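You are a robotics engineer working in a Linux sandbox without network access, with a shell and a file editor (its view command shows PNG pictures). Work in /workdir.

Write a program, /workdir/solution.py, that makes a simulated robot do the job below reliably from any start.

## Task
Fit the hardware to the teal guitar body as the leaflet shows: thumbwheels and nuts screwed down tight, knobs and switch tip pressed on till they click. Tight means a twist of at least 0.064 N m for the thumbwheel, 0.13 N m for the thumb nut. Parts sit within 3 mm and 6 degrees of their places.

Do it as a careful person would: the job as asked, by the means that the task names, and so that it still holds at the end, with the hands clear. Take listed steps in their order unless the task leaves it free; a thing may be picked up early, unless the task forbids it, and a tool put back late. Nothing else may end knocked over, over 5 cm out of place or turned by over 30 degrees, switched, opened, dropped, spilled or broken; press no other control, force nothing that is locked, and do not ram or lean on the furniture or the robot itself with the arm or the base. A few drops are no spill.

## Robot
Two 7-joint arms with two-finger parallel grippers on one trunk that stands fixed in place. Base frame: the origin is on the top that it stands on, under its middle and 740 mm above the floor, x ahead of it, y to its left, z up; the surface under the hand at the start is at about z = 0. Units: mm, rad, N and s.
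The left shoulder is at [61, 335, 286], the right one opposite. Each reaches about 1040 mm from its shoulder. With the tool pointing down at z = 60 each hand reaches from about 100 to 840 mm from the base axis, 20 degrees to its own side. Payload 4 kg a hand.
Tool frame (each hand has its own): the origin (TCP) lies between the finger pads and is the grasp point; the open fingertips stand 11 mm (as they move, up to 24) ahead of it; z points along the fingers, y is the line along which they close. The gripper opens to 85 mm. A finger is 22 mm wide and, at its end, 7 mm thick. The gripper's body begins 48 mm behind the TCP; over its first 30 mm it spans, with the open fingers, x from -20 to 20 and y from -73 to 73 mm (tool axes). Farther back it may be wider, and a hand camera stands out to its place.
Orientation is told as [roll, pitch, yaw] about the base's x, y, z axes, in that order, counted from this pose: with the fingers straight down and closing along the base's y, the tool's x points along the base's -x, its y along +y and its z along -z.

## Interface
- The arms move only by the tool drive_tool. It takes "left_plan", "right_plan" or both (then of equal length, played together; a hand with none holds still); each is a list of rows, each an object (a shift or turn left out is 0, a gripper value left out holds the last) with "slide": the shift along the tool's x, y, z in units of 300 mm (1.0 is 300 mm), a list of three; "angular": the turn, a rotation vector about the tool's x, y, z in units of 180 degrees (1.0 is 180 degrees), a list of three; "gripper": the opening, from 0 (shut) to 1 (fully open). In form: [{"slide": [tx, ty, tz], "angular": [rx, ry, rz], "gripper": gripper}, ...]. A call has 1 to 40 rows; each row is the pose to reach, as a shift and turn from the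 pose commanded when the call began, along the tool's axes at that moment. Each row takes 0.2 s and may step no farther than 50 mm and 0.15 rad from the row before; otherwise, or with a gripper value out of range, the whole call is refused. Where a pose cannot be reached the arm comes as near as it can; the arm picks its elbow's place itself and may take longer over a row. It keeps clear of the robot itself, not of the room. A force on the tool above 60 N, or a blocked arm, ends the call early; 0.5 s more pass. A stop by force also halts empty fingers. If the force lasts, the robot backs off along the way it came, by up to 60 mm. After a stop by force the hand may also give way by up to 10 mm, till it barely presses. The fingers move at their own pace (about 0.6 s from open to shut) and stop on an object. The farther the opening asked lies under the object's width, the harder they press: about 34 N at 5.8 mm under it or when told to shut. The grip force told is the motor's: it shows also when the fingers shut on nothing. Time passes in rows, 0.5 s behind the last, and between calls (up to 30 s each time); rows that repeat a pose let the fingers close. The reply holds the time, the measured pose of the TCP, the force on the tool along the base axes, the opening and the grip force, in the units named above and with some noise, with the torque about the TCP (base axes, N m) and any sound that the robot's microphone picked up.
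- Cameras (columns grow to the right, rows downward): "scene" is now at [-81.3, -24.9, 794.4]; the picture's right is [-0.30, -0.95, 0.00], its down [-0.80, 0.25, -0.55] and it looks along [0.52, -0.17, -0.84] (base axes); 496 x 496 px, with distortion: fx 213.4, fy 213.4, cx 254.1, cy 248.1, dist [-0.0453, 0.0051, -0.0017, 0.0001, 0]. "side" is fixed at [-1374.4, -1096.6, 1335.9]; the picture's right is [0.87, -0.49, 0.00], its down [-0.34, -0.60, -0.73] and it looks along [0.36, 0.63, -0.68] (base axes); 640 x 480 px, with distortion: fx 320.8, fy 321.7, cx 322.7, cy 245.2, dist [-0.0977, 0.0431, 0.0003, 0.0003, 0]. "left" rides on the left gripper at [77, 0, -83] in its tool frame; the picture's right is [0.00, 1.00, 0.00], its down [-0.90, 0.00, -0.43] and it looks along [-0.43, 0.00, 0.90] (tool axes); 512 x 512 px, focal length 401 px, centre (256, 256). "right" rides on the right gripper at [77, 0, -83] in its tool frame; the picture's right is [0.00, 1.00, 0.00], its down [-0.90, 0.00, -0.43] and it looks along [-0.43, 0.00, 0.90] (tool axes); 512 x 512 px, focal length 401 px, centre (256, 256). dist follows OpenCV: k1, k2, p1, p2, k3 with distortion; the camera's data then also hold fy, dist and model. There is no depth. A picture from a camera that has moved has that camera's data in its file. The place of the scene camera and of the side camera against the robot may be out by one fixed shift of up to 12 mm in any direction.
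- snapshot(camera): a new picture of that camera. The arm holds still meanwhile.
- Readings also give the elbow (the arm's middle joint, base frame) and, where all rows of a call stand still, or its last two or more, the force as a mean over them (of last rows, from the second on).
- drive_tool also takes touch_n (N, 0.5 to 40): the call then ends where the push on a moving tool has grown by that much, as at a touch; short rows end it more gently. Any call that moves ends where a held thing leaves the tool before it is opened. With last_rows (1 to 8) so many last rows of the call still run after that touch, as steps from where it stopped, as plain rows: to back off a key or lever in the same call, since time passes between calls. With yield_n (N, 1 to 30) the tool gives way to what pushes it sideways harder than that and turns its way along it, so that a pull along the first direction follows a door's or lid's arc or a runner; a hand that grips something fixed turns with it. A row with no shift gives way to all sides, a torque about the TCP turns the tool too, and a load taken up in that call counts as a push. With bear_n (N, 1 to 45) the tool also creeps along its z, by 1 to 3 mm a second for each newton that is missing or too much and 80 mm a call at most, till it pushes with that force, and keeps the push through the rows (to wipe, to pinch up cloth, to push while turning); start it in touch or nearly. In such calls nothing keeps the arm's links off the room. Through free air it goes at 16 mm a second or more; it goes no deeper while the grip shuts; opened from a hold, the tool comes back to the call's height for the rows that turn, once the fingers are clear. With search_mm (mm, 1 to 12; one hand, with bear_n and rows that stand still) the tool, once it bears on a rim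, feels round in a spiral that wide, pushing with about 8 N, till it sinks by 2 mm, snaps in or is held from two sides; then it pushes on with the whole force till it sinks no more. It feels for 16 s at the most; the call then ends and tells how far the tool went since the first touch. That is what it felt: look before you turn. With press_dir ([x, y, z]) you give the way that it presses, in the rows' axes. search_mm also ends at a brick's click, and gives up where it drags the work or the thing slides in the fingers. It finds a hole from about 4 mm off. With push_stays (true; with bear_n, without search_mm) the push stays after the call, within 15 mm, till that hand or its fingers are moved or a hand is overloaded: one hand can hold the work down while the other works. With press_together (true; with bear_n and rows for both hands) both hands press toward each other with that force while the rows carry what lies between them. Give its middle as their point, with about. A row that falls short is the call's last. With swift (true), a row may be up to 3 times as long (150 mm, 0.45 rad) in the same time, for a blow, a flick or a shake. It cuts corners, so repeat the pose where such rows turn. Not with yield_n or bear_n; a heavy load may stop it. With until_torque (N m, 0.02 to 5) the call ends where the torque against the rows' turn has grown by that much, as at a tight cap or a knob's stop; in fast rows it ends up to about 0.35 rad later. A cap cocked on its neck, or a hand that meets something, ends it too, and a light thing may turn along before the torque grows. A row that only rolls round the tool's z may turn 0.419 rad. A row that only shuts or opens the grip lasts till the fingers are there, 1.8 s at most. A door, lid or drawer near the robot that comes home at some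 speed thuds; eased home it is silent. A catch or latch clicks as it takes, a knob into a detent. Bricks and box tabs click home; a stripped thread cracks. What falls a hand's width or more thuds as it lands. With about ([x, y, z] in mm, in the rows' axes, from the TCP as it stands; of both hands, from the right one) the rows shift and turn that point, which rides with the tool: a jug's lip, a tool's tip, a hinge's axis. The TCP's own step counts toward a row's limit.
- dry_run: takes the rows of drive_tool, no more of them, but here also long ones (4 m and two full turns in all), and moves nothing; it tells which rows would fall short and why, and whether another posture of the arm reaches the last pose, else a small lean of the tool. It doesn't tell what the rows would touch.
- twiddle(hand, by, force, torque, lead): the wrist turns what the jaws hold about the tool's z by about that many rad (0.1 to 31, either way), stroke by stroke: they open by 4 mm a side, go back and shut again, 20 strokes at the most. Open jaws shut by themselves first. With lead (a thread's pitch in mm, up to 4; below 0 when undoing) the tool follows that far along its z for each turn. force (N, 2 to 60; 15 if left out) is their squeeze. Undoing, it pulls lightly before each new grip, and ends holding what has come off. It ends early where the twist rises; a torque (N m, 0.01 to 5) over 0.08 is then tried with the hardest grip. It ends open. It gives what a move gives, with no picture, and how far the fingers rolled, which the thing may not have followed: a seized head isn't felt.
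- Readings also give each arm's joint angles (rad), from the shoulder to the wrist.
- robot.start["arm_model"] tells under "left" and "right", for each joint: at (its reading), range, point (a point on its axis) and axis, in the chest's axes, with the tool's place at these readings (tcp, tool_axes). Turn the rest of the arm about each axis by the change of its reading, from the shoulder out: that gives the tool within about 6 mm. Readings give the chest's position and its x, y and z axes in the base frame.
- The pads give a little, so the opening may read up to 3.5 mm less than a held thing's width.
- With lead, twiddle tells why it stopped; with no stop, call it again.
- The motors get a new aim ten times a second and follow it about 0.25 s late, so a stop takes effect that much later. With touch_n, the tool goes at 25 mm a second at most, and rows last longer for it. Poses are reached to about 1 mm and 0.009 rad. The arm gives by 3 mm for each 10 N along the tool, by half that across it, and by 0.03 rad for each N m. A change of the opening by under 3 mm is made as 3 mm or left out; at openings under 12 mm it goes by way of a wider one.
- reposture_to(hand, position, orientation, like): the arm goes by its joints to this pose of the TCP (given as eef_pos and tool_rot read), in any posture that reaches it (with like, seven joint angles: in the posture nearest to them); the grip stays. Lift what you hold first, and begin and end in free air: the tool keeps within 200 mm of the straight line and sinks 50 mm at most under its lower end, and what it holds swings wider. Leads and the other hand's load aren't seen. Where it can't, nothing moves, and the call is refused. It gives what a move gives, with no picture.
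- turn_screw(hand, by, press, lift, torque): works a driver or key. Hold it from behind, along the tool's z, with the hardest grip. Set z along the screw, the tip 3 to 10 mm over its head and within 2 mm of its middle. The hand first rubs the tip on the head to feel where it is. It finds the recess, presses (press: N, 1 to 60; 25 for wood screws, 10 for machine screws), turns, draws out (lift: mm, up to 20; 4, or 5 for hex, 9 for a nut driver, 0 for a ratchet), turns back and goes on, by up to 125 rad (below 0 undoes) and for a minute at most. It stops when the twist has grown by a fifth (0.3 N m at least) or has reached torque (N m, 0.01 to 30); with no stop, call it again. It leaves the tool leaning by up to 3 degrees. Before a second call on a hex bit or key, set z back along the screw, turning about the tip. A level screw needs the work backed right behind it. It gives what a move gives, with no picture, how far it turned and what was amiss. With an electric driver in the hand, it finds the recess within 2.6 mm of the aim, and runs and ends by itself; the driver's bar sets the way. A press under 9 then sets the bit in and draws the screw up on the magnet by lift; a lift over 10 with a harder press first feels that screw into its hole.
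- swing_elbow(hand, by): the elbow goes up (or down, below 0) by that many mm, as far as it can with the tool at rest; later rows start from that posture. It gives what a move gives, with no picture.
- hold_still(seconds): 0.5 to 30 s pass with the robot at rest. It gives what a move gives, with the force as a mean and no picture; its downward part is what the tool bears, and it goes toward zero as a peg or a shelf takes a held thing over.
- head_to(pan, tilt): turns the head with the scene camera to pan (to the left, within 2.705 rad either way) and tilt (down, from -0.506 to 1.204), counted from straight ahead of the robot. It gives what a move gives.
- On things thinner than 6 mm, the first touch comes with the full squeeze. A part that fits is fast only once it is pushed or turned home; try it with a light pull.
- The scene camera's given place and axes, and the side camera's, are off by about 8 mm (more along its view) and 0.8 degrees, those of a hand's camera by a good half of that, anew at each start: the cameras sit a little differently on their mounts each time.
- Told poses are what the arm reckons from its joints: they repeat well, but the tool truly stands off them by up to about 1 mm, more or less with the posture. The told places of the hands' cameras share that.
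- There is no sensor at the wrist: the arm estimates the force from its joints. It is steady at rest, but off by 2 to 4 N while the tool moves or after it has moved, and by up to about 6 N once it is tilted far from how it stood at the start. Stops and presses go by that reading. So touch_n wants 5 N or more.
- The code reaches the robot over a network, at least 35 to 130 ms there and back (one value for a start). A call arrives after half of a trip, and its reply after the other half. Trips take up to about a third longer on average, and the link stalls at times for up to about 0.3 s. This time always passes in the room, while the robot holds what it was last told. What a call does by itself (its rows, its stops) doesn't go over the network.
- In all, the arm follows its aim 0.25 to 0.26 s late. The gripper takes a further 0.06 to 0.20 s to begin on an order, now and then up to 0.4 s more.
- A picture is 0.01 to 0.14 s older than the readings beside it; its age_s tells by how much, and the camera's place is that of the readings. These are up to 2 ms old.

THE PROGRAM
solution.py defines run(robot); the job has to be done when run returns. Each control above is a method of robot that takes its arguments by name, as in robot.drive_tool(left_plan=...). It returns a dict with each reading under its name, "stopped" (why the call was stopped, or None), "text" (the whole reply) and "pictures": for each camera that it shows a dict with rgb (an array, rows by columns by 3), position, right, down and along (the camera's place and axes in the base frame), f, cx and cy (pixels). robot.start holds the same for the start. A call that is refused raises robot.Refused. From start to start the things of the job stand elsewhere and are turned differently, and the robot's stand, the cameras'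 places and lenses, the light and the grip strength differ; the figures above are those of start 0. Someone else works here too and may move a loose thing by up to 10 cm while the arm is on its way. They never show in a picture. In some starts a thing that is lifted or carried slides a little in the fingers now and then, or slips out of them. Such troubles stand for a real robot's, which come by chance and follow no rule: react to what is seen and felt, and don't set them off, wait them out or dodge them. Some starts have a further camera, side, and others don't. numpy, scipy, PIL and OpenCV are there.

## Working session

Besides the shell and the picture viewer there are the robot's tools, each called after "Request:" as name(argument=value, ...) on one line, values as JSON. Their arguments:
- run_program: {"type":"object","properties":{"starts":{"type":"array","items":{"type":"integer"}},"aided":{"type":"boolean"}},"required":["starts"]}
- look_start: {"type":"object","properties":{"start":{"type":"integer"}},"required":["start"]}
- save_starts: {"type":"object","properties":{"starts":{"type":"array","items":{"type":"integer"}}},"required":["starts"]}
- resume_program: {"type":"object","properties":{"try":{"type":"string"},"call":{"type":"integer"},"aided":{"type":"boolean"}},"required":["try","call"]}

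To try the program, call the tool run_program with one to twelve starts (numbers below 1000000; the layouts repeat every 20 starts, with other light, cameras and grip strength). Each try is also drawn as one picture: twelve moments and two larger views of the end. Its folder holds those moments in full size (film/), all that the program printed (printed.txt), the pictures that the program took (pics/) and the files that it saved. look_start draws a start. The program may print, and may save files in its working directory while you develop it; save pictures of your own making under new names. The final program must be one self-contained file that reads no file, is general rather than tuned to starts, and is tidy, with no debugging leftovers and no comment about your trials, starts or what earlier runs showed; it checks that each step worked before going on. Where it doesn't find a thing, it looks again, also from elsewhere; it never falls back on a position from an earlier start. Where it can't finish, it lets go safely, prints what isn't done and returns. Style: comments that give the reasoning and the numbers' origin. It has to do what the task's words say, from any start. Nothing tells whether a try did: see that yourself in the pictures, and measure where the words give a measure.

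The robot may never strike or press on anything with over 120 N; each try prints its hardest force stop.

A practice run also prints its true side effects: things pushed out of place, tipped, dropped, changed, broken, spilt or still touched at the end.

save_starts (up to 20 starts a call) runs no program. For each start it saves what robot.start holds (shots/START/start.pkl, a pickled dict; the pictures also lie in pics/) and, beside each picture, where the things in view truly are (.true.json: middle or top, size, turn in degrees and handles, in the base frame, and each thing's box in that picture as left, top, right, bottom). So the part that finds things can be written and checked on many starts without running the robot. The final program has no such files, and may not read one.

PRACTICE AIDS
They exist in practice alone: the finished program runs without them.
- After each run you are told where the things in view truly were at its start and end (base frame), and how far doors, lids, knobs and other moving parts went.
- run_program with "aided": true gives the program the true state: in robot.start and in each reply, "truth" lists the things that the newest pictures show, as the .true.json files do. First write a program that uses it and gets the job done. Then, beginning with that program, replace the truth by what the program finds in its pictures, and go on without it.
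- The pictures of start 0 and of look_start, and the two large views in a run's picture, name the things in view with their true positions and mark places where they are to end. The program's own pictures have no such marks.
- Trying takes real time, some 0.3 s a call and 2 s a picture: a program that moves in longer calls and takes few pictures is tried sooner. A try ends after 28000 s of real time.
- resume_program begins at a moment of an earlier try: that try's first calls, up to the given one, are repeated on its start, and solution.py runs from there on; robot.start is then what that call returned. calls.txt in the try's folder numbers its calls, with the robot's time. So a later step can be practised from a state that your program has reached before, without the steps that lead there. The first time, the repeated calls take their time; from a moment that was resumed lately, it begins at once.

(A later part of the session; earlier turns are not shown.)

Request:
run_program(starts=[20,21,23,25,26,30,32,33,35,36,37,39])

```text
start 20: the program ran to its end; ended at 551 s after 422 calls; force stops 0; side effects: none; picture: runs/017_start20/film.png
truly, at the start (base frame, mm): tailpiece spacer middle [461.0, 319.0, 6.0], turned -39.0 degrees; guitar bridge middle [140.0, 172.0, 7.0], turned 22.0 degrees; tailpiece middle [505.0, 156.0, 8.0], turned -102.0 degrees; neck pickup middle [247.0, -450.0, 13.0], turned 56.0 degrees; pickup ring middle [276.0, -547.0, 6.0], turned -90.0 degrees; bridge pickup middle [363.0, -374.0, 13.0], turned -17.0 degrees; pickup ring middle [425.0, -483.0, 6.0], turned 90.0 degrees; pickguard middle [540.0, -418.0, 14.0], turned -88.0 degrees; switch ring middle [543.0, -519.0, 14.0], turned -88.0 degrees; thumbwheel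 middle [352.0, 159.0, 6.0], turned -35.0 degrees; thumbwheel middle [357.0, 286.0, 6.0], turned 158.0 degrees; thumb nut middle [252.0, 211.0, 8.0], turned -153.0 degrees; thumb nut middle [402.0, 160.0, 8.0], turned -138.0 degrees; volume knob middle [236.0, 141.0, 10.0], turned 156.0 degrees; volume knob middle [561.0, 224.0, 8.0], turned 147.0 degrees; tone knob middle [67.0, 224.0, 8.0], turned 11.0 degrees
truly, at the end (base frame, mm): guitar bridge middle [140.0, 172.0, 7.0], turned 22.0 degrees; tailpiece middle [505.0, 156.0, 8.0], turned -102.0 degrees; neck pickup middle [247.0, -450.0, 13.0], turned 56.0 degrees; pickup ring middle [276.0, -547.0, 6.0], turned -90.0 degrees; bridge pickup middle [363.0, -374.0, 13.0], turned -17.0 degrees; pickup ring middle [425.0, -483.0, 6.0], turned 90.0 degrees; pickguard middle [648.0, -409.0, 2.0], turned 0.0 degrees; switch ring middle [543.0, -519.0, 14.0], turned -88.0 degrees; thumbwheel middle [353.0, 160.0, 6.0], turned -29.0 degrees; thumbwheel middle [357.0, 286.0, 6.0], turned 158.0 degrees; thumb nut middle [252.0, 211.0, 8.0], turned -153.0 degrees; thumb nut middle [402.0, 160.0, 8.0], turned -138.0 degrees; volume knob middle [236.0, 141.0, 10.0], turned 156.0 degrees; volume knob middle [561.0, 224.0, 8.0], turned 147.0 degrees; tone knob middle [67.0, 224.0, 8.0], turned 11.0 degrees; tone knob middle [435.0, 221.0, 10.0], turned 92.0 degrees
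Not done: thumbwheel, thumbwheel, bridge, spacer, spacer, tailpiece, thumb nut, thumb nut, bridge pickup, neck pickup, pickup ring, pickup ring, pickguard, switch ring, switch tip, tone knob, tone knob, volume knob, volume knob.

start 21: the program ran to its end; ended at 802 s after 641 calls; force stops 0; side effects: none; picture: runs/017_start21/film.png
truly, at the start (base frame, mm): tailpiece spacer middle [337.0, 274.0, 6.0], turned -114.0 degrees; guitar bridge middle [440.0, 170.0, 9.0], turned -109.0 degrees; tailpiece middle [203.0, 175.0, 8.0], turned 172.0 degrees; neck pickup middle [270.0, -475.0, 13.0], turned -104.0 degrees; pickup ring middle [291.0, -402.0, 6.0], turned -90.0 degrees; bridge pickup middle [92.0, -441.0, 11.0], turned -162.0 degrees; pickup ring middle [573.0, -462.0, 4.0], turned 19.0 degrees; pickguard middle [415.0, -463.0, 16.0], turned -99.0 degrees; switch ring middle [399.0, -563.0, 16.0], turned -99.0 degrees; thumbwheel middle [325.0, 233.0, 6.0], turned -139.0 degrees; thumbwheel middle [349.0, 329.0, 6.0], turned 127.0 degrees; thumb nut middle [587.0, 180.0, 6.0], turned -2.0 degrees; thumb nut middle [522.0, 266.0, 7.0], turned 39.0 degrees; volume knob middle [354.0, 149.0, 10.0], turned -90.0 degrees; volume knob middle [260.0, 329.0, 10.0], turned -27.0 degrees; tone knob middle [269.0, 277.0, 10.0], turned 88.0 degrees
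truly, at the end (base frame, mm): guitar bridge middle [440.0, 170.0, 9.0], turned -109.0 degrees; tailpiece middle [203.0, 175.0, 8.0], turned 172.0 degrees; neck pickup middle [270.0, -475.0, 13.0], turned -104.0 degrees; pickup ring middle [291.0, -402.0, 6.0], turned -90.0 degrees; bridge pickup middle [92.0, -441.0, 11.0], turned -162.0 degrees; pickup ring middle [573.0, -462.0, 4.0], turned 19.0 degrees; pickguard middle [421.0, -464.0, 16.0], turned -97.0 degrees; switch ring middle [398.0, -563.0, 16.0], turned -101.0 degrees; thumbwheel middle [325.0, 233.0, 6.0], turned -139.0 degrees; thumbwheel middle [351.0, 328.0, 6.0], turned 125.0 degrees; thumb nut middle [522.0, 266.0, 7.0], turned 39.0 degrees; volume knob middle [354.0, 149.0, 10.0], turned -90.0 degrees; volume knob middle [260.0, 329.0, 10.0], turned -27.0 degrees; tone knob middle [269.0, 277.0, 10.0], turned 88.0 degrees; tone knob middle [414.0, 256.0, 10.0], turned 14.0 degrees; valve cage middle [301.0, 650.0, 114.0], turned -90.0 degrees
Not done: thumbwheel, thumbwheel, bridge, spacer, spacer, tailpiece, thumb nut, thumb nut, bridge pickup, neck pickup, pickup ring, pickup ring, pickguard, switch ring, switch tip, tone knob, tone knob, volume knob, volume knob.

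start 23: the program ran to its end; ended at 462 s after 352 calls; force stops 0; side effects: none; picture: runs/017_start23/film.png
truly, at the start (base frame, mm): tailpiece spacer middle [484.0, 308.0, 6.0], turned 163.0 degrees; guitar bridge middle [264.0, 296.0, 9.0], turned -117.0 degrees; tailpiece middle [365.0, 261.0, 8.0], turned -41.0 degrees; neck pickup middle [409.0, -336.0, 13.0], turned 89.0 degrees; pickup ring middle [317.0, -252.0, 6.0], turned -71.0 degrees; bridge pickup middle [135.0, -242.0, 11.0], turned 70.0 degrees; pickup ring middle [207.0, -363.0, 6.0], turned -33.0 degrees; pickguard middle [486.0, -312.0, 16.0], turned -87.0 degrees; switch ring middle [492.0, -413.0, 16.0], turned -87.0 degrees; thumbwheel middle [408.0, 428.0, 6.0], turned -55.0 degrees; thumbwheel middle [481.0, 253.0, 6.0], turned 11.0 degrees; thumb nut middle [584.0, 337.0, 6.0], turned 16.0 degrees; thumb nut middle [239.0, 368.0, 8.0], turned 2.0 degrees; volume knob middle [526.0, 331.0, 9.0], turned -153.0 degrees; volume knob middle [110.0, 200.0, 8.0], turned 134.0 degrees; tone knob middle [162.0, 244.0, 8.0], turned -90.0 degrees
truly, at the end (base frame, mm): guitar bridge middle [264.0, 296.0, 9.0], turned -117.0 degrees; tailpiece middle [365.0, 261.0, 8.0], turned -41.0 degrees; neck pickup middle [409.0, -336.0, 13.0], turned 89.0 degrees; pickup ring middle [317.0, -252.0, 6.0], turned -71.0 degrees; bridge pickup middle [135.0, -242.0, 11.0], turned 70.0 degrees; pickup ring middle [207.0, -363.0, 6.0], turned -33.0 degrees; pickguard middle [486.0, -312.0, 16.0], turned -87.0 degrees; switch ring middle [492.0, -413.0, 16.0], turned -87.0 degrees; thumb nut middle [239.0, 368.0, 8.0], turned 2.0 degrees; volume knob middle [526.0, 331.0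, 9.0], turned -153.0 degrees; volume knob middle [110.0, 200.0, 8.0], turned 134.0 degrees; tone knob middle [162.0, 244.0, 8.0], turned -90.0 degrees; tone knob middle [173.0, 317.0, 9.0], turned -128.0 degrees; valve cage middle [301.0, 750.0, 114.0], turned -90.0 degrees; cage nut middle [301.0, 626.0, 66.0], turned -90.0 degrees; valve amplifier middle [340.0, 750.0, 60.0], turned -90.0 degrees
Not done: thumbwheel, thumbwheel, bridge, spacer, spacer, tailpiece, thumb nut, thumb nut, bridge pickup, neck pickup, pickup ring, pickup ring, pickguard, switch ring, switch tip, tone knob, tone knob, volume knob, volume knob.

start 25: the program ran to its end; ended at 844 s after 688 calls; force stops 0; side effects: none; picture: runs/017_start25/film.png
truly, at the start (base frame, mm): tailpiece spacer middle [424.0, 336.0, 6.0], turned -27.0 degrees; guitar bridge middle [349.0, 248.0, 9.0], turned -101.0 degrees; tailpiece middle [505.0, 240.0, 8.0], turned 97.0 degrees; neck pickup middle [146.0, -251.0, 11.0], turned -176.0 degrees; pickup ring middle [292.0, -249.0, 6.0], turned -90.0 degrees; bridge pickup middle [309.0, -339.0, 13.0], turned 129.0 degrees; pickup ring middle [597.0, -279.0, 4.0], turned -78.0 degrees; pickguard middle [472.0, -322.0, 16.0], turned -91.0 degrees; switch ring middle [470.0, -423.0, 16.0], turned -91.0 degrees; thumbwheel middle [574.0, 285.0, 4.0], turned -30.0 degrees; thumbwheel middle [422.0, 226.0, 6.0], turned 94.0 degrees; thumb nut middle [430.0, 375.0, 8.0], turned 84.0 degrees; thumb nut middle [290.0, 418.0, 8.0], turned 108.0 degrees; volume knob middle [104.0, 241.0, 8.0], turned -115.0 degrees; volume knob middle [524.0, 369.0, 9.0], turned 124.0 degrees; tone knob middle [486.0, 422.0, 10.0], turned -61.0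 degrees
truly, at the end (base frame, mm): tailpiece spacer middle [294.0, 307.0, 6.0], turned 124.0 degrees; guitar bridge middle [349.0, 248.0, 9.0], turned -101.0 degrees; tailpiece middle [505.0, 240.0, 8.0], turned 97.0 degrees; neck pickup middle [146.0, -251.0, 11.0], turned -176.0 degrees; pickup ring middle [292.0, -249.0, 6.0], turned -90.0 degrees; bridge pickup middle [309.0, -339.0, 13.0], turned 129.0 degrees; pickup ring middle [597.0, -279.0, 4.0], turned -78.0 degrees; pickguard middle [603.0, -416.0, 2.0], turned 94.0 degrees; switch ring middle [470.0, -423.0, 16.0], turned -92.0 degrees; thumbwheel middle [423.0, 225.0, 6.0], turned 97.0 degrees; thumb nut middle [430.0, 375.0, 8.0], turned 84.0 degrees; thumb nut middle [290.0, 418.0, 8.0], turned 108.0 degrees; volume knob middle [104.0, 241.0, 8.0], turned -115.0 degrees; volume knob middle [524.0, 369.0, 9.0], turned 124.0 degrees; tone knob middle [486.0, 422.0, 10.0], turned -61.0 degrees; tone knob middle [345.0, 353.0, 10.0], turned 70.0 degrees
Not done: thumbwheel, thumbwheel, bridge, spacer, spacer, tailpiece, thumb nut, thumb nut, bridge pickup, neck pickup, pickup ring, pickup ring, pickguard, switch ring, switch tip, tone knob, tone knob, volume knob, volume knob.

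start 26: the program ran to its end; ended at 384 s after 281 calls; force stops 0; side effects: none; picture: runs/017_start26/film.png
truly, at the start (base frame, mm): tailpiece spacer middle [477.0, 304.0, 6.0], turned -16.0 degrees; tailpiece spacer middle [190.0, 195.0, 6.0], turned 97.0 degrees; guitar bridge middle [146.0, 124.0, 7.0], turned 162.0 degrees; tailpiece middle [629.0, 220.0, 6.0], turned 177.0 degrees; neck pickup middle [249.0, -378.0, 13.0], turned -168.0 degrees; pickup ring middle [415.0, -386.0, 6.0], turned 55.0 degrees; bridge pickup middle [269.0, -528.0, 13.0], turned 71.0 degrees; pickup ring middle [426.0, -499.0, 6.0], turned 170.0 degrees; pickguard middle [578.0, -402.0, 14.0], turned -111.0 degrees; switch ring middle [541.0, -496.0, 14.0], turned -111.0 degrees; thumbwheel middle [521.0, 226.0, 5.0], turned 116.0 degrees; thumbwheel middle [360.0, 128.0, 6.0], turned 178.0 degrees; thumb nut middle [168.0, 254.0, 6.0], turned -7.0 degrees; thumb nut middle [511.0, 160.0, 8.0], turned -17.0 degrees; volume knob middle [238.0, 218.0, 10.0], turned -73.0 degrees; volume knob middle [328.0, 288.0, 10.0], turned 162.0 degrees
truly, at the end (base frame, mm): tailpiece spacer middle [190.0, 195.0, 6.0], turned 97.0 degrees; guitar bridge middle [146.0, 124.0, 7.0], turned 162.0 degrees; tailpiece middle [629.0, 220.0, 6.0], turned 177.0 degrees; neck pickup middle [249.0, -378.0, 13.0], turned -168.0 degrees; pickup ring middle [415.0, -386.0, 6.0], turned 55.0 degrees; bridge pickup middle [269.0, -528.0, 13.0], turned 71.0 degrees; pickup ring middle [426.0, -499.0, 6.0], turned 170.0 degrees; pickguard middle [578.0, -402.0, 14.0], turned -111.0 degrees; switch ring middle [541.0, -496.0, 14.0], turned -111.0 degrees; thumbwheel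 middle [521.0, 226.0, 5.0], turned 116.0 degrees; thumbwheel middle [360.0, 128.0, 6.0], turned 178.0 degrees; thumb nut middle [168.0, 254.0, 6.0], turned -7.0 degrees; thumb nut middle [511.0, 160.0, 8.0], turned -17.0 degrees; volume knob middle [238.0, 218.0, 10.0], turned -73.0 degrees; volume knob middle [328.0, 288.0, 10.0], turned 162.0 degrees; tone knob middle [205.0, 141.0, 10.0], turned 98.0 degrees
Not done: thumbwheel, thumbwheel, bridge, spacer, spacer, tailpiece, thumb nut, thumb nut, bridge pickup, neck pickup, pickup ring, pickup ring, pickguard, switch ring, switch tip, tone knob, tone knob, volume knob, volume knob.

start 30: the program ran to its end; ended at 819 s after 659 calls; force stops 0; side effects: none; picture: runs/017_start30/film.png
truly, at the start (base frame, mm): guitar bridge middle [246.0, 96.0, 9.0], turned -99.0 degrees; tailpiece middle [484.0, 257.0, 8.0], turned -59.0 degrees; neck pickup middle [182.0, -418.0, 13.0], turned 60.0 degrees; pickup ring middle [287.0, -419.0, 6.0], turned -84.0 degrees; bridge pickup middle [148.0, -580.0, 13.0], turned 162.0 degrees; pickup ring middle [363.0, -552.0, 6.0], turned 39.0 degrees; pickguard middle [476.0, -440.0, 15.0], turned -87.0 degrees; switch ring middle [481.0, -541.0, 14.0], turned -87.0 degrees; thumbwheel middle [321.0, 102.0, 6.0], turned 137.0 degrees; thumbwheel middle [263.0, 155.0, 6.0], turned 89.0 degrees; thumb nut middle [15.0, 270.0, 6.0], turned -170.0 degrees; thumb nut middle [95.0, 70.0, 6.0], turned -112.0 degrees; volume knob middle [486.0, 173.0, 8.0], turned 170.0 degrees; tone knob middle [323.0, 273.0, 10.0], turned 44.0 degrees; tone knob middle [431.0, 152.0, 10.0], turned 103.0 degrees; leaflet middle [576.0, -150.0, 133.0], turned -90.0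 degrees
truly, at the end (base frame, mm): guitar bridge middle [246.0, 96.0, 9.0], turned -99.0 degrees; tailpiece middle [484.0, 257.0, 8.0], turned -59.0 degrees; neck pickup middle [182.0, -418.0, 13.0], turned 60.0 degrees; pickup ring middle [287.0, -419.0, 6.0], turned -84.0 degrees; bridge pickup middle [148.0, -580.0, 13.0], turned 162.0 degrees; pickup ring middle [363.0, -552.0, 6.0], turned 39.0 degrees; pickguard middle [592.0, -473.0, 2.0], turned -89.0 degrees; switch ring middle [481.0, -541.0, 14.0], turned -87.0 degrees; thumbwheel middle [263.0, 155.0, 6.0], turned 89.0 degrees; thumb nut middle [15.0, 270.0, 6.0], turned -170.0 degrees; thumb nut middle [95.0, 70.0, 6.0], turned -112.0 degrees; volume knob middle [486.0, 173.0, 8.0], turned 170.0 degrees; tone knob middle [323.0, 273.0, 10.0], turned 44.0 degrees; tone knob middle [431.0, 152.0, 10.0], turned 103.0 degrees; valve cage middle [251.0, 600.0, 114.0], turned -90.0 degrees; valve amplifier middle [290.0, 600.0, 60.0], turned -90.0 degrees
Not done: thumbwheel, thumbwheel, bridge, spacer, spacer, tailpiece, thumb nut, thumb nut, bridge pickup, neck pickup, pickup ring, pickup ring, pickguard, switch ring, switch tip, tone knob, tone knob, volume knob, volume knob.

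start 32: the program ran to its end; ended at 783 s after 636 calls; force stops 0; side effects: none; picture: runs/017_start32/film.png
truly, at the start (base frame, mm): tailpiece spacer middle [375.0, 14.0, 6.0], turned 137.0 degrees; guitar bridge middle [281.0, 57.0, 9.0], turned -91.0 degrees; tailpiece middle [74.0, 126.0, 6.0], turned 47.0 degrees; neck pickup middle [274.0, -695.0, 13.0], turned -165.0 degrees; pickup ring middle [101.0, -580.0, 5.0], turned 58.0 degrees; bridge pickup middle [282.0, -574.0, 13.0], turned -36.0 degrees; pickup ring middle [578.0, -583.0, 4.0], turned 33.0 degrees; pickguard middle [412.0, -600.0, 16.0], turned -113.0 degrees; switch ring middle [373.0, -694.0, 16.0], turned -113.0 degrees; thumbwheel middle [334.0, -22.0, 6.0], turned 32.0 degrees; thumbwheel middle [15.0, -77.0, 4.0], turned -105.0 degrees; thumb nut middle [335.0, 128.0, 8.0], turned -153.0 degrees; thumb nut middle [192.0, 96.0, 8.0], turned 70.0 degrees; volume knob middle [423.0, -18.0, 10.0], turned -175.0 degrees; volume knob middle [409.0, 98.0, 10.0], turned -135.0 degrees; tone knob middle [243.0, 151.0, 10.0], turned -79.0 degrees
truly, at the end (base frame, mm): tailpiece spacer middle [78.0, -55.0, 4.0], turned 8.0 degrees; guitar bridge middle [281.0, 57.0, 9.0], turned -91.0 degrees; tailpiece middle [74.0, 126.0, 6.0], turned 47.0 degrees; neck pickup middle [274.0, -695.0, 13.0], turned -165.0 degrees; pickup ring middle [101.0, -580.0, 5.0], turned 58.0 degrees; bridge pickup middle [282.0, -574.0, 13.0], turned -36.0 degrees; pickup ring middle [578.0, -583.0, 4.0], turned 33.0 degrees; pickguard middle [543.0, -723.0, 2.0], turned 5.0 degrees; switch ring middle [373.0, -694.0, 16.0], turned -113.0 degrees; thumbwheel middle [15.0, -76.0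, 4.0], turned -100.0 degrees; thumb nut middle [335.0, 128.0, 8.0], turned -153.0 degrees; thumb nut middle [192.0, 96.0, 8.0], turned 70.0 degrees; volume knob middle [423.0, -18.0, 10.0], turned -175.0 degrees; volume knob middle [409.0, 98.0, 10.0], turned -135.0 degrees; tone knob middle [243.0, 151.0, 10.0], turned -79.0 degrees; tone knob middle [473.0, 73.0, 9.0], turned -62.0 degrees
Not done: thumbwheel, thumbwheel, bridge, spacer, spacer, tailpiece, thumb nut, thumb nut, bridge pickup, neck pickup, pickup ring, pickup ring, pickguard, switch ring, switch tip, tone knob, tone knob, volume knob, volume knob.

start 33: the program ran to its end; ended at 533 s after 419 calls; force stops 0; side effects: none; picture: runs/017_start33/film.png
truly, at the start (base frame, mm): tailpiece spacer middle [481.0, 215.0, 6.0], turned 132.0 degrees; guitar bridge middle [311.0, 72.0, 9.0], turned 140.0 degrees; tailpiece middle [417.0, 50.0, 8.0], turned -90.0 degrees; neck pickup middle [327.0, -629.0, 13.0], turned -152.0 degrees; pickup ring middle [92.0, -573.0, 4.0], turned 143.0 degrees; bridge pickup middle [145.0, -444.0, 11.0], turned -4.0 degrees; pickup ring middle [549.0, -699.0, 4.0], turned -153.0 degrees; pickguard middle [501.0, -484.0, 16.0], turned -76.0 degrees; switch ring middle [526.0, -582.0, 16.0], turned -76.0 degrees; thumbwheel middle [176.0, 32.0, 5.0], turned 141.0 degrees; thumbwheel middle [147.0, 92.0, 4.0], turned 134.0 degrees; thumb nut middle [582.0, 93.0, 6.0], turned 164.0 degrees; thumb nut middle [421.0, 232.0, 8.0], turned -18.0 degrees; volume knob middle [211.0, 228.0, 10.0], turned 89.0 degrees; volume knob middle [538.0, 67.0, 8.0], turned 102.0 degrees; tone knob middle [448.0, 141.0, 10.0], turned 169.0 degrees
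truly, at the end (base frame, mm): guitar bridge middle [311.0, 72.0, 9.0], turned 140.0 degrees; tailpiece middle [417.0, 50.0, 8.0], turned -90.0 degrees; neck pickup middle [327.0, -629.0, 13.0], turned -152.0 degrees; pickup ring middle [92.0, -573.0, 4.0], turned 143.0 degrees; bridge pickup middle [145.0, -444.0, 11.0], turned -4.0 degrees; pickup ring middle [549.0, -699.0, 4.0], turned -153.0 degrees; pickguard middle [275.0, -485.0, 4.0], turned 0.0 degrees; switch ring middle [526.0, -582.0, 16.0], turned -76.0 degrees; thumbwheel middle [176.0, 32.0, 5.0], turned 141.0 degrees; thumbwheel middle [147.0, 94.0, 4.0], turned 127.0 degrees; thumb nut middle [421.0, 232.0, 8.0], turned -18.0 degrees; volume knob middle [211.0, 228.0, 10.0], turned 89.0 degrees; volume knob middle [538.0, 67.0, 8.0], turned 102.0 degrees; tone knob middle [448.0, 141.0, 10.0], turned 169.0 degrees; tone knob middle [362.0, 190.0, 10.0], turned -59.0 degrees; valve cage middle [301.0, 550.0, 114.0], turned -90.0 degrees
Not done: thumbwheel, thumbwheel, bridge, spacer, spacer, tailpiece, thumb nut, thumb nut, bridge pickup, neck pickup, pickup ring, pickup ring, pickguard, switch ring, switch tip, tone knob, tone knob, volume knob, volume knob.

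start 35: the program ran to its end; ended at 808 s after 615 calls; force stops 0; side effects: none; picture: runs/017_start35/film.png
truly, at the start (base frame, mm): tailpiece spacer middle [425.0, 376.0, 6.0], turned 21.0 degrees; tailpiece spacer middle [269.0, 411.0, 6.0], turned 60.0 degrees; guitar bridge middle [138.0, 133.0, 8.0], turned 105.0 degrees; tailpiece middle [177.0, 334.0, 8.0], turned -170.0 degrees; neck pickup middle [358.0, -342.0, 13.0], turned -147.0 degrees; pickup ring middle [197.0, -304.0, 6.0], turned 13.0 degrees; bridge pickup middle [523.0, -456.0, 13.0], turned 94.0 degrees; pickup ring middle [332.0, -476.0, 5.0], turned -47.0 degrees; pickguard middle [451.0, -273.0, 16.0], turned -93.0 degrees; switch ring middle [446.0, -374.0, 16.0], turned -93.0 degrees; thumbwheel middle [257.0, 249.0, 6.0], turned 37.0 degrees; thumbwheel middle [461.0, 315.0, 6.0], turned -43.0 degrees; thumb nut middle [257.0, 355.0, 8.0], turned -148.0 degrees; thumb nut middle [521.0, 262.0, 7.0], turned 19.0 degrees; volume knob middle [448.0, 247.0, 10.0], turned -64.0 degrees; volume knob middle [365.0, 434.0, 10.0], turned -6.0 degrees
truly, at the end (base frame, mm): tailpiece spacer middle [425.0, 376.0, 6.0], turned 21.0 degrees; tailpiece spacer middle [269.0, 411.0, 6.0], turned 60.0 degrees; guitar bridge middle [138.0, 133.0, 8.0], turned 105.0 degrees; tailpiece middle [177.0, 334.0, 8.0], turned -170.0 degrees; neck pickup middle [358.0, -342.0, 13.0], turned -147.0 degrees; pickup ring middle [197.0, -304.0, 6.0], turned 13.0 degrees; bridge pickup middle [523.0, -456.0, 13.0], turned 94.0 degrees; pickup ring middle [332.0, -476.0, 5.0], turned -47.0 degrees; pickguard middle [602.0, -328.0, 2.0], turned 95.0 degrees; switch ring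 middle [446.0, -374.0, 16.0], turned -93.0 degrees; thumbwheel middle [257.0, 249.0, 6.0], turned 37.0 degrees; thumbwheel middle [439.0, 308.0, 6.0], turned -97.0 degrees; thumb nut middle [257.0, 355.0, 8.0], turned -148.0 degrees; thumb nut middle [521.0, 262.0, 7.0], turned 19.0 degrees; volume knob middle [448.0, 247.0, 10.0], turned -64.0 degrees; volume knob middle [365.0, 434.0, 10.0], turned -6.0 degrees
The thumbwheel is not at [461. 315.]; looking for it.
Not done: thumbwheel, thumbwheel, bridge, spacer, spacer, tailpiece, thumb nut, thumb nut, bridge pickup, neck pickup, pickup ring, pickup ring, pickguard, switch ring, switch tip, tone knob, tone knob, volume knob, volume knob.

start 36: the program ran to its end; ended at 804 s after 671 calls; force stops 0; side effects: none; picture: runs/017_start36/film.png
truly, at the start (base frame, mm): tailpiece spacer middle [325.0, 433.0, 6.0], turned 0.0 degrees; tailpiece spacer middle [380.0, 307.0, 6.0], turned 17.0 degrees; guitar bridge middle [177.0, 235.0, 8.0], turned 86.0 degrees; tailpiece middle [429.0, 247.0, 8.0], turned -83.0 degrees; neck pickup middle [386.0, -275.0, 13.0], turned 4.0 degrees; pickup ring middle [658.0, -351.0, 4.0], turned 24.0 degrees; bridge pickup middle [138.0, -246.0, 11.0], turned 11.0 degrees; pickup ring middle [318.0, -398.0, 6.0], turned 171.0 degrees; pickguard middle [483.0, -294.0, 16.0], turned -90.0 degrees; switch ring middle [483.0, -395.0, 16.0], turned -90.0 degrees; thumbwheel middle [152.0, 337.0, 4.0], turned 1.0 degrees; thumb nut middle [538.0, 276.0, 6.0], turned 140.0 degrees; thumb nut middle [361.0, 357.0, 8.0], turned -164.0 degrees; volume knob middle [370.0, 409.0, 10.0], turned -33.0 degrees; volume knob middle [302.0, 248.0, 10.0], turned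 179.0 degrees; tone knob middle [204.0, 312.0, 10.0], turned 91.0 degrees
truly, at the end (base frame, mm): guitar bridge middle [177.0, 235.0, 8.0], turned 86.0 degrees; tailpiece middle [429.0, 247.0, 8.0], turned -83.0 degrees; neck pickup middle [386.0, -275.0, 13.0], turned 4.0 degrees; pickup ring middle [658.0, -351.0, 4.0], turned 24.0 degrees; bridge pickup middle [138.0, -246.0, 11.0], turned 11.0 degrees; pickup ring middle [318.0, -398.0, 6.0], turned 171.0 degrees; pickguard middle [594.0, -463.0, 2.0], turned 93.0 degrees; thumbwheel middle [138.0, 416.0, 4.0], turned -46.0 degrees; thumbwheel middle [152.0, 337.0, 4.0], turned 8.0 degrees; volume knob middle [302.0, 248.0, 10.0], turned 179.0 degrees; tone knob middle [199.0, 407.0, 10.0], turned 68.0 degrees; tone knob middle [112.0, 152.0, 8.0], turned 23.0 degrees; new power valve middle [283.0, 500.0, 45.0], turned -90.0 degrees; valve cage middle [301.0, 750.0, 114.0], turned -90.0 degrees; new power valve middle [347.0, 500.0, 45.0], turned -90.0 degrees; valve holder middle [347.0, 500.0, 8.0], turned -90.0 degrees
Not done: thumbwheel, thumbwheel, bridge, spacer, spacer, tailpiece, thumb nut, thumb nut, bridge pickup, neck pickup, pickup ring, pickup ring, pickguard, switch ring, switch tip, tone knob, tone knob, volume knob, volume knob.

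start 37: the program ran to its end; ended at 793 s after 643 calls; force stops 0; side effects: none; picture: runs/017_start37/film.png
truly, at the start (base frame, mm): guitar bridge middle [177.0, 434.0, 8.0], turned 46.0 degrees; tailpiece middle [392.0, 333.0, 8.0], turned -84.0 degrees; neck pickup middle [490.0, -368.0, 12.0], turned 79.0 degrees; pickup ring middle [629.0, -284.0, 4.0], turned -5.0 degrees; bridge pickup middle [295.0, -365.0, 12.0], turned 83.0 degrees; pickup ring middle [225.0, -226.0, 6.0], turned -36.0 degrees; pickguard middle [441.0, -194.0, 16.0], turned -69.0 degrees; switch ring middle [477.0, -288.0, 16.0], turned -69.0 degrees; thumbwheel middle [136.0, 295.0, 4.0], turned -35.0 degrees; thumb nut middle [302.0, 347.0, 8.0], turned 58.0 degrees; thumb nut middle [427.0, 454.0, 8.0], turned -91.0 degrees; volume knob middle [522.0, 498.0, 9.0], turned 57.0 degrees; volume knob middle [372.0, 427.0, 10.0], turned -117.0 degrees; tone knob middle [589.0, 351.0, 8.0], turned -105.0 degrees; tone knob middle [528.0, 379.0, 9.0], turned -148.0 degrees; switch tip middle [469.0, 390.0, 8.0], turned 58.0 degrees
truly, at the end (base frame, mm): guitar bridge middle [177.0, 434.0, 8.0], turned 46.0 degrees; tailpiece middle [392.0, 333.0, 8.0], turned -84.0 degrees; neck pickup middle [490.0, -368.0, 12.0], turned 79.0 degrees; pickup ring middle [629.0, -284.0, 4.0], turned -5.0 degrees; bridge pickup middle [295.0, -365.0, 12.0], turned 83.0 degrees; pickup ring middle [225.0, -226.0, 6.0], turned -36.0 degrees; pickguard middle [350.0, -266.0, 4.0], turned 5.0 degrees; switch ring middle [477.0, -288.0, 16.0], turned -69.0 degrees; thumbwheel middle [136.0, 295.0, 4.0], turned -35.0 degrees; thumb nut middle [302.0, 347.0, 8.0], turned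 58.0 degrees; volume knob middle [522.0, 498.0, 9.0], turned 57.0 degrees; volume knob middle [372.0, 427.0, 10.0], turned -117.0 degrees; tone knob middle [589.0, 351.0, 8.0], turned -105.0 degrees; tone knob middle [528.0, 379.0, 9.0], turned -148.0 degrees; valve cage middle [301.0, 850.0, 114.0], turned -90.0 degrees; cage nut middle [301.0, 726.0, 66.0], turned -90.0 degrees
Not done: thumbwheel, thumbwheel, bridge, spacer, spacer, tailpiece, thumb nut, thumb nut, bridge pickup, neck pickup, pickup ring, pickup ring, pickguard, switch ring, switch tip, tone knob, tone knob, volume knob, volume knob.

start 39: the program ran to its end; ended at 856 s after 654 calls; force stops 0; side effects: none; picture: runs/017_start39/film.png
truly, at the start (base frame, mm): guitar bridge middle [88.0, 449.0, 7.0], turned -118.0 degrees; tailpiece middle [335.0, 329.0, 8.0], turned -13.0 degrees; neck pickup middle [339.0, -289.0, 13.0], turned -5.0 degrees; pickup ring middle [523.0, -410.0, 4.0], turned -94.0 degrees; bridge pickup middle [141.0, -228.0, 13.0], turned -49.0 degrees; pickup ring middle [593.0, -262.0, 4.0], turned -117.0 degrees; pickguard middle [411.0, -230.0, 16.0], turned -91.0 degrees; switch ring middle [409.0, -331.0, 16.0], turned -91.0 degrees; thumbwheel middle [476.0, 341.0, 4.0], turned -77.0 degrees; thumbwheel middle [399.0, 450.0, 6.0], turned 97.0 degrees; thumb nut middle [428.0, 383.0, 8.0], turned 44.0 degrees; volume knob middle [397.0, 286.0, 10.0], turned 30.0 degrees; volume knob middle [2.0, 196.0, 8.0], turned 30.0 degrees; tone knob middle [199.0, 405.0, 10.0], turned 120.0 degrees; tone knob middle [512.0, 424.0, 8.0], turned -148.0 degrees; switch tip middle [417.0, 515.0, 6.0], turned -116.0 degrees
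truly, at the end (base frame, mm): guitar bridge middle [88.0, 449.0, 7.0], turned -118.0 degrees; tailpiece middle [335.0, 329.0, 8.0], turned -13.0 degrees; neck pickup middle [339.0, -289.0, 13.0], turned -5.0 degrees; pickup ring middle [523.0, -410.0, 4.0], turned -94.0 degrees; bridge pickup middle [141.0, -228.0, 13.0], turned -49.0 degrees; pickup ring middle [593.0, -262.0, 4.0], turned -117.0 degrees; pickguard middle [415.0, -234.0, 16.0], turned -92.0 degrees; switch ring middle [411.0, -331.0, 16.0], turned -93.0 degrees; volume knob middle [397.0, 286.0, 10.0], turned 30.0 degrees; volume knob middle [2.0, 196.0, 8.0], turned 30.0 degrees; tone knob middle [199.0, 405.0, 10.0], turned 120.0 degrees; tone knob middle [512.0, 424.0, 8.0], turned -148.0 degrees; valve cage middle [251.0, 800.0, 114.0], turned -90.0 degrees; valve amplifier middle [290.0, 800.0, 60.0], turned -90.0 degrees; new power valve middle [233.0, 550.0, 45.0], turned -90.0 degrees; new power valve middle [297.0, 550.0, 45.0], turned -90.0 degrees
Not done: thumbwheel, thumbwheel, bridge, spacer, spacer, tailpiece, thumb nut, thumb nut, bridge pickup, neck pickup, pickup ring, pickup ring, pickguard, switch ring, switch tip, tone knob, tone knob, volume knob, volume knob.
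```

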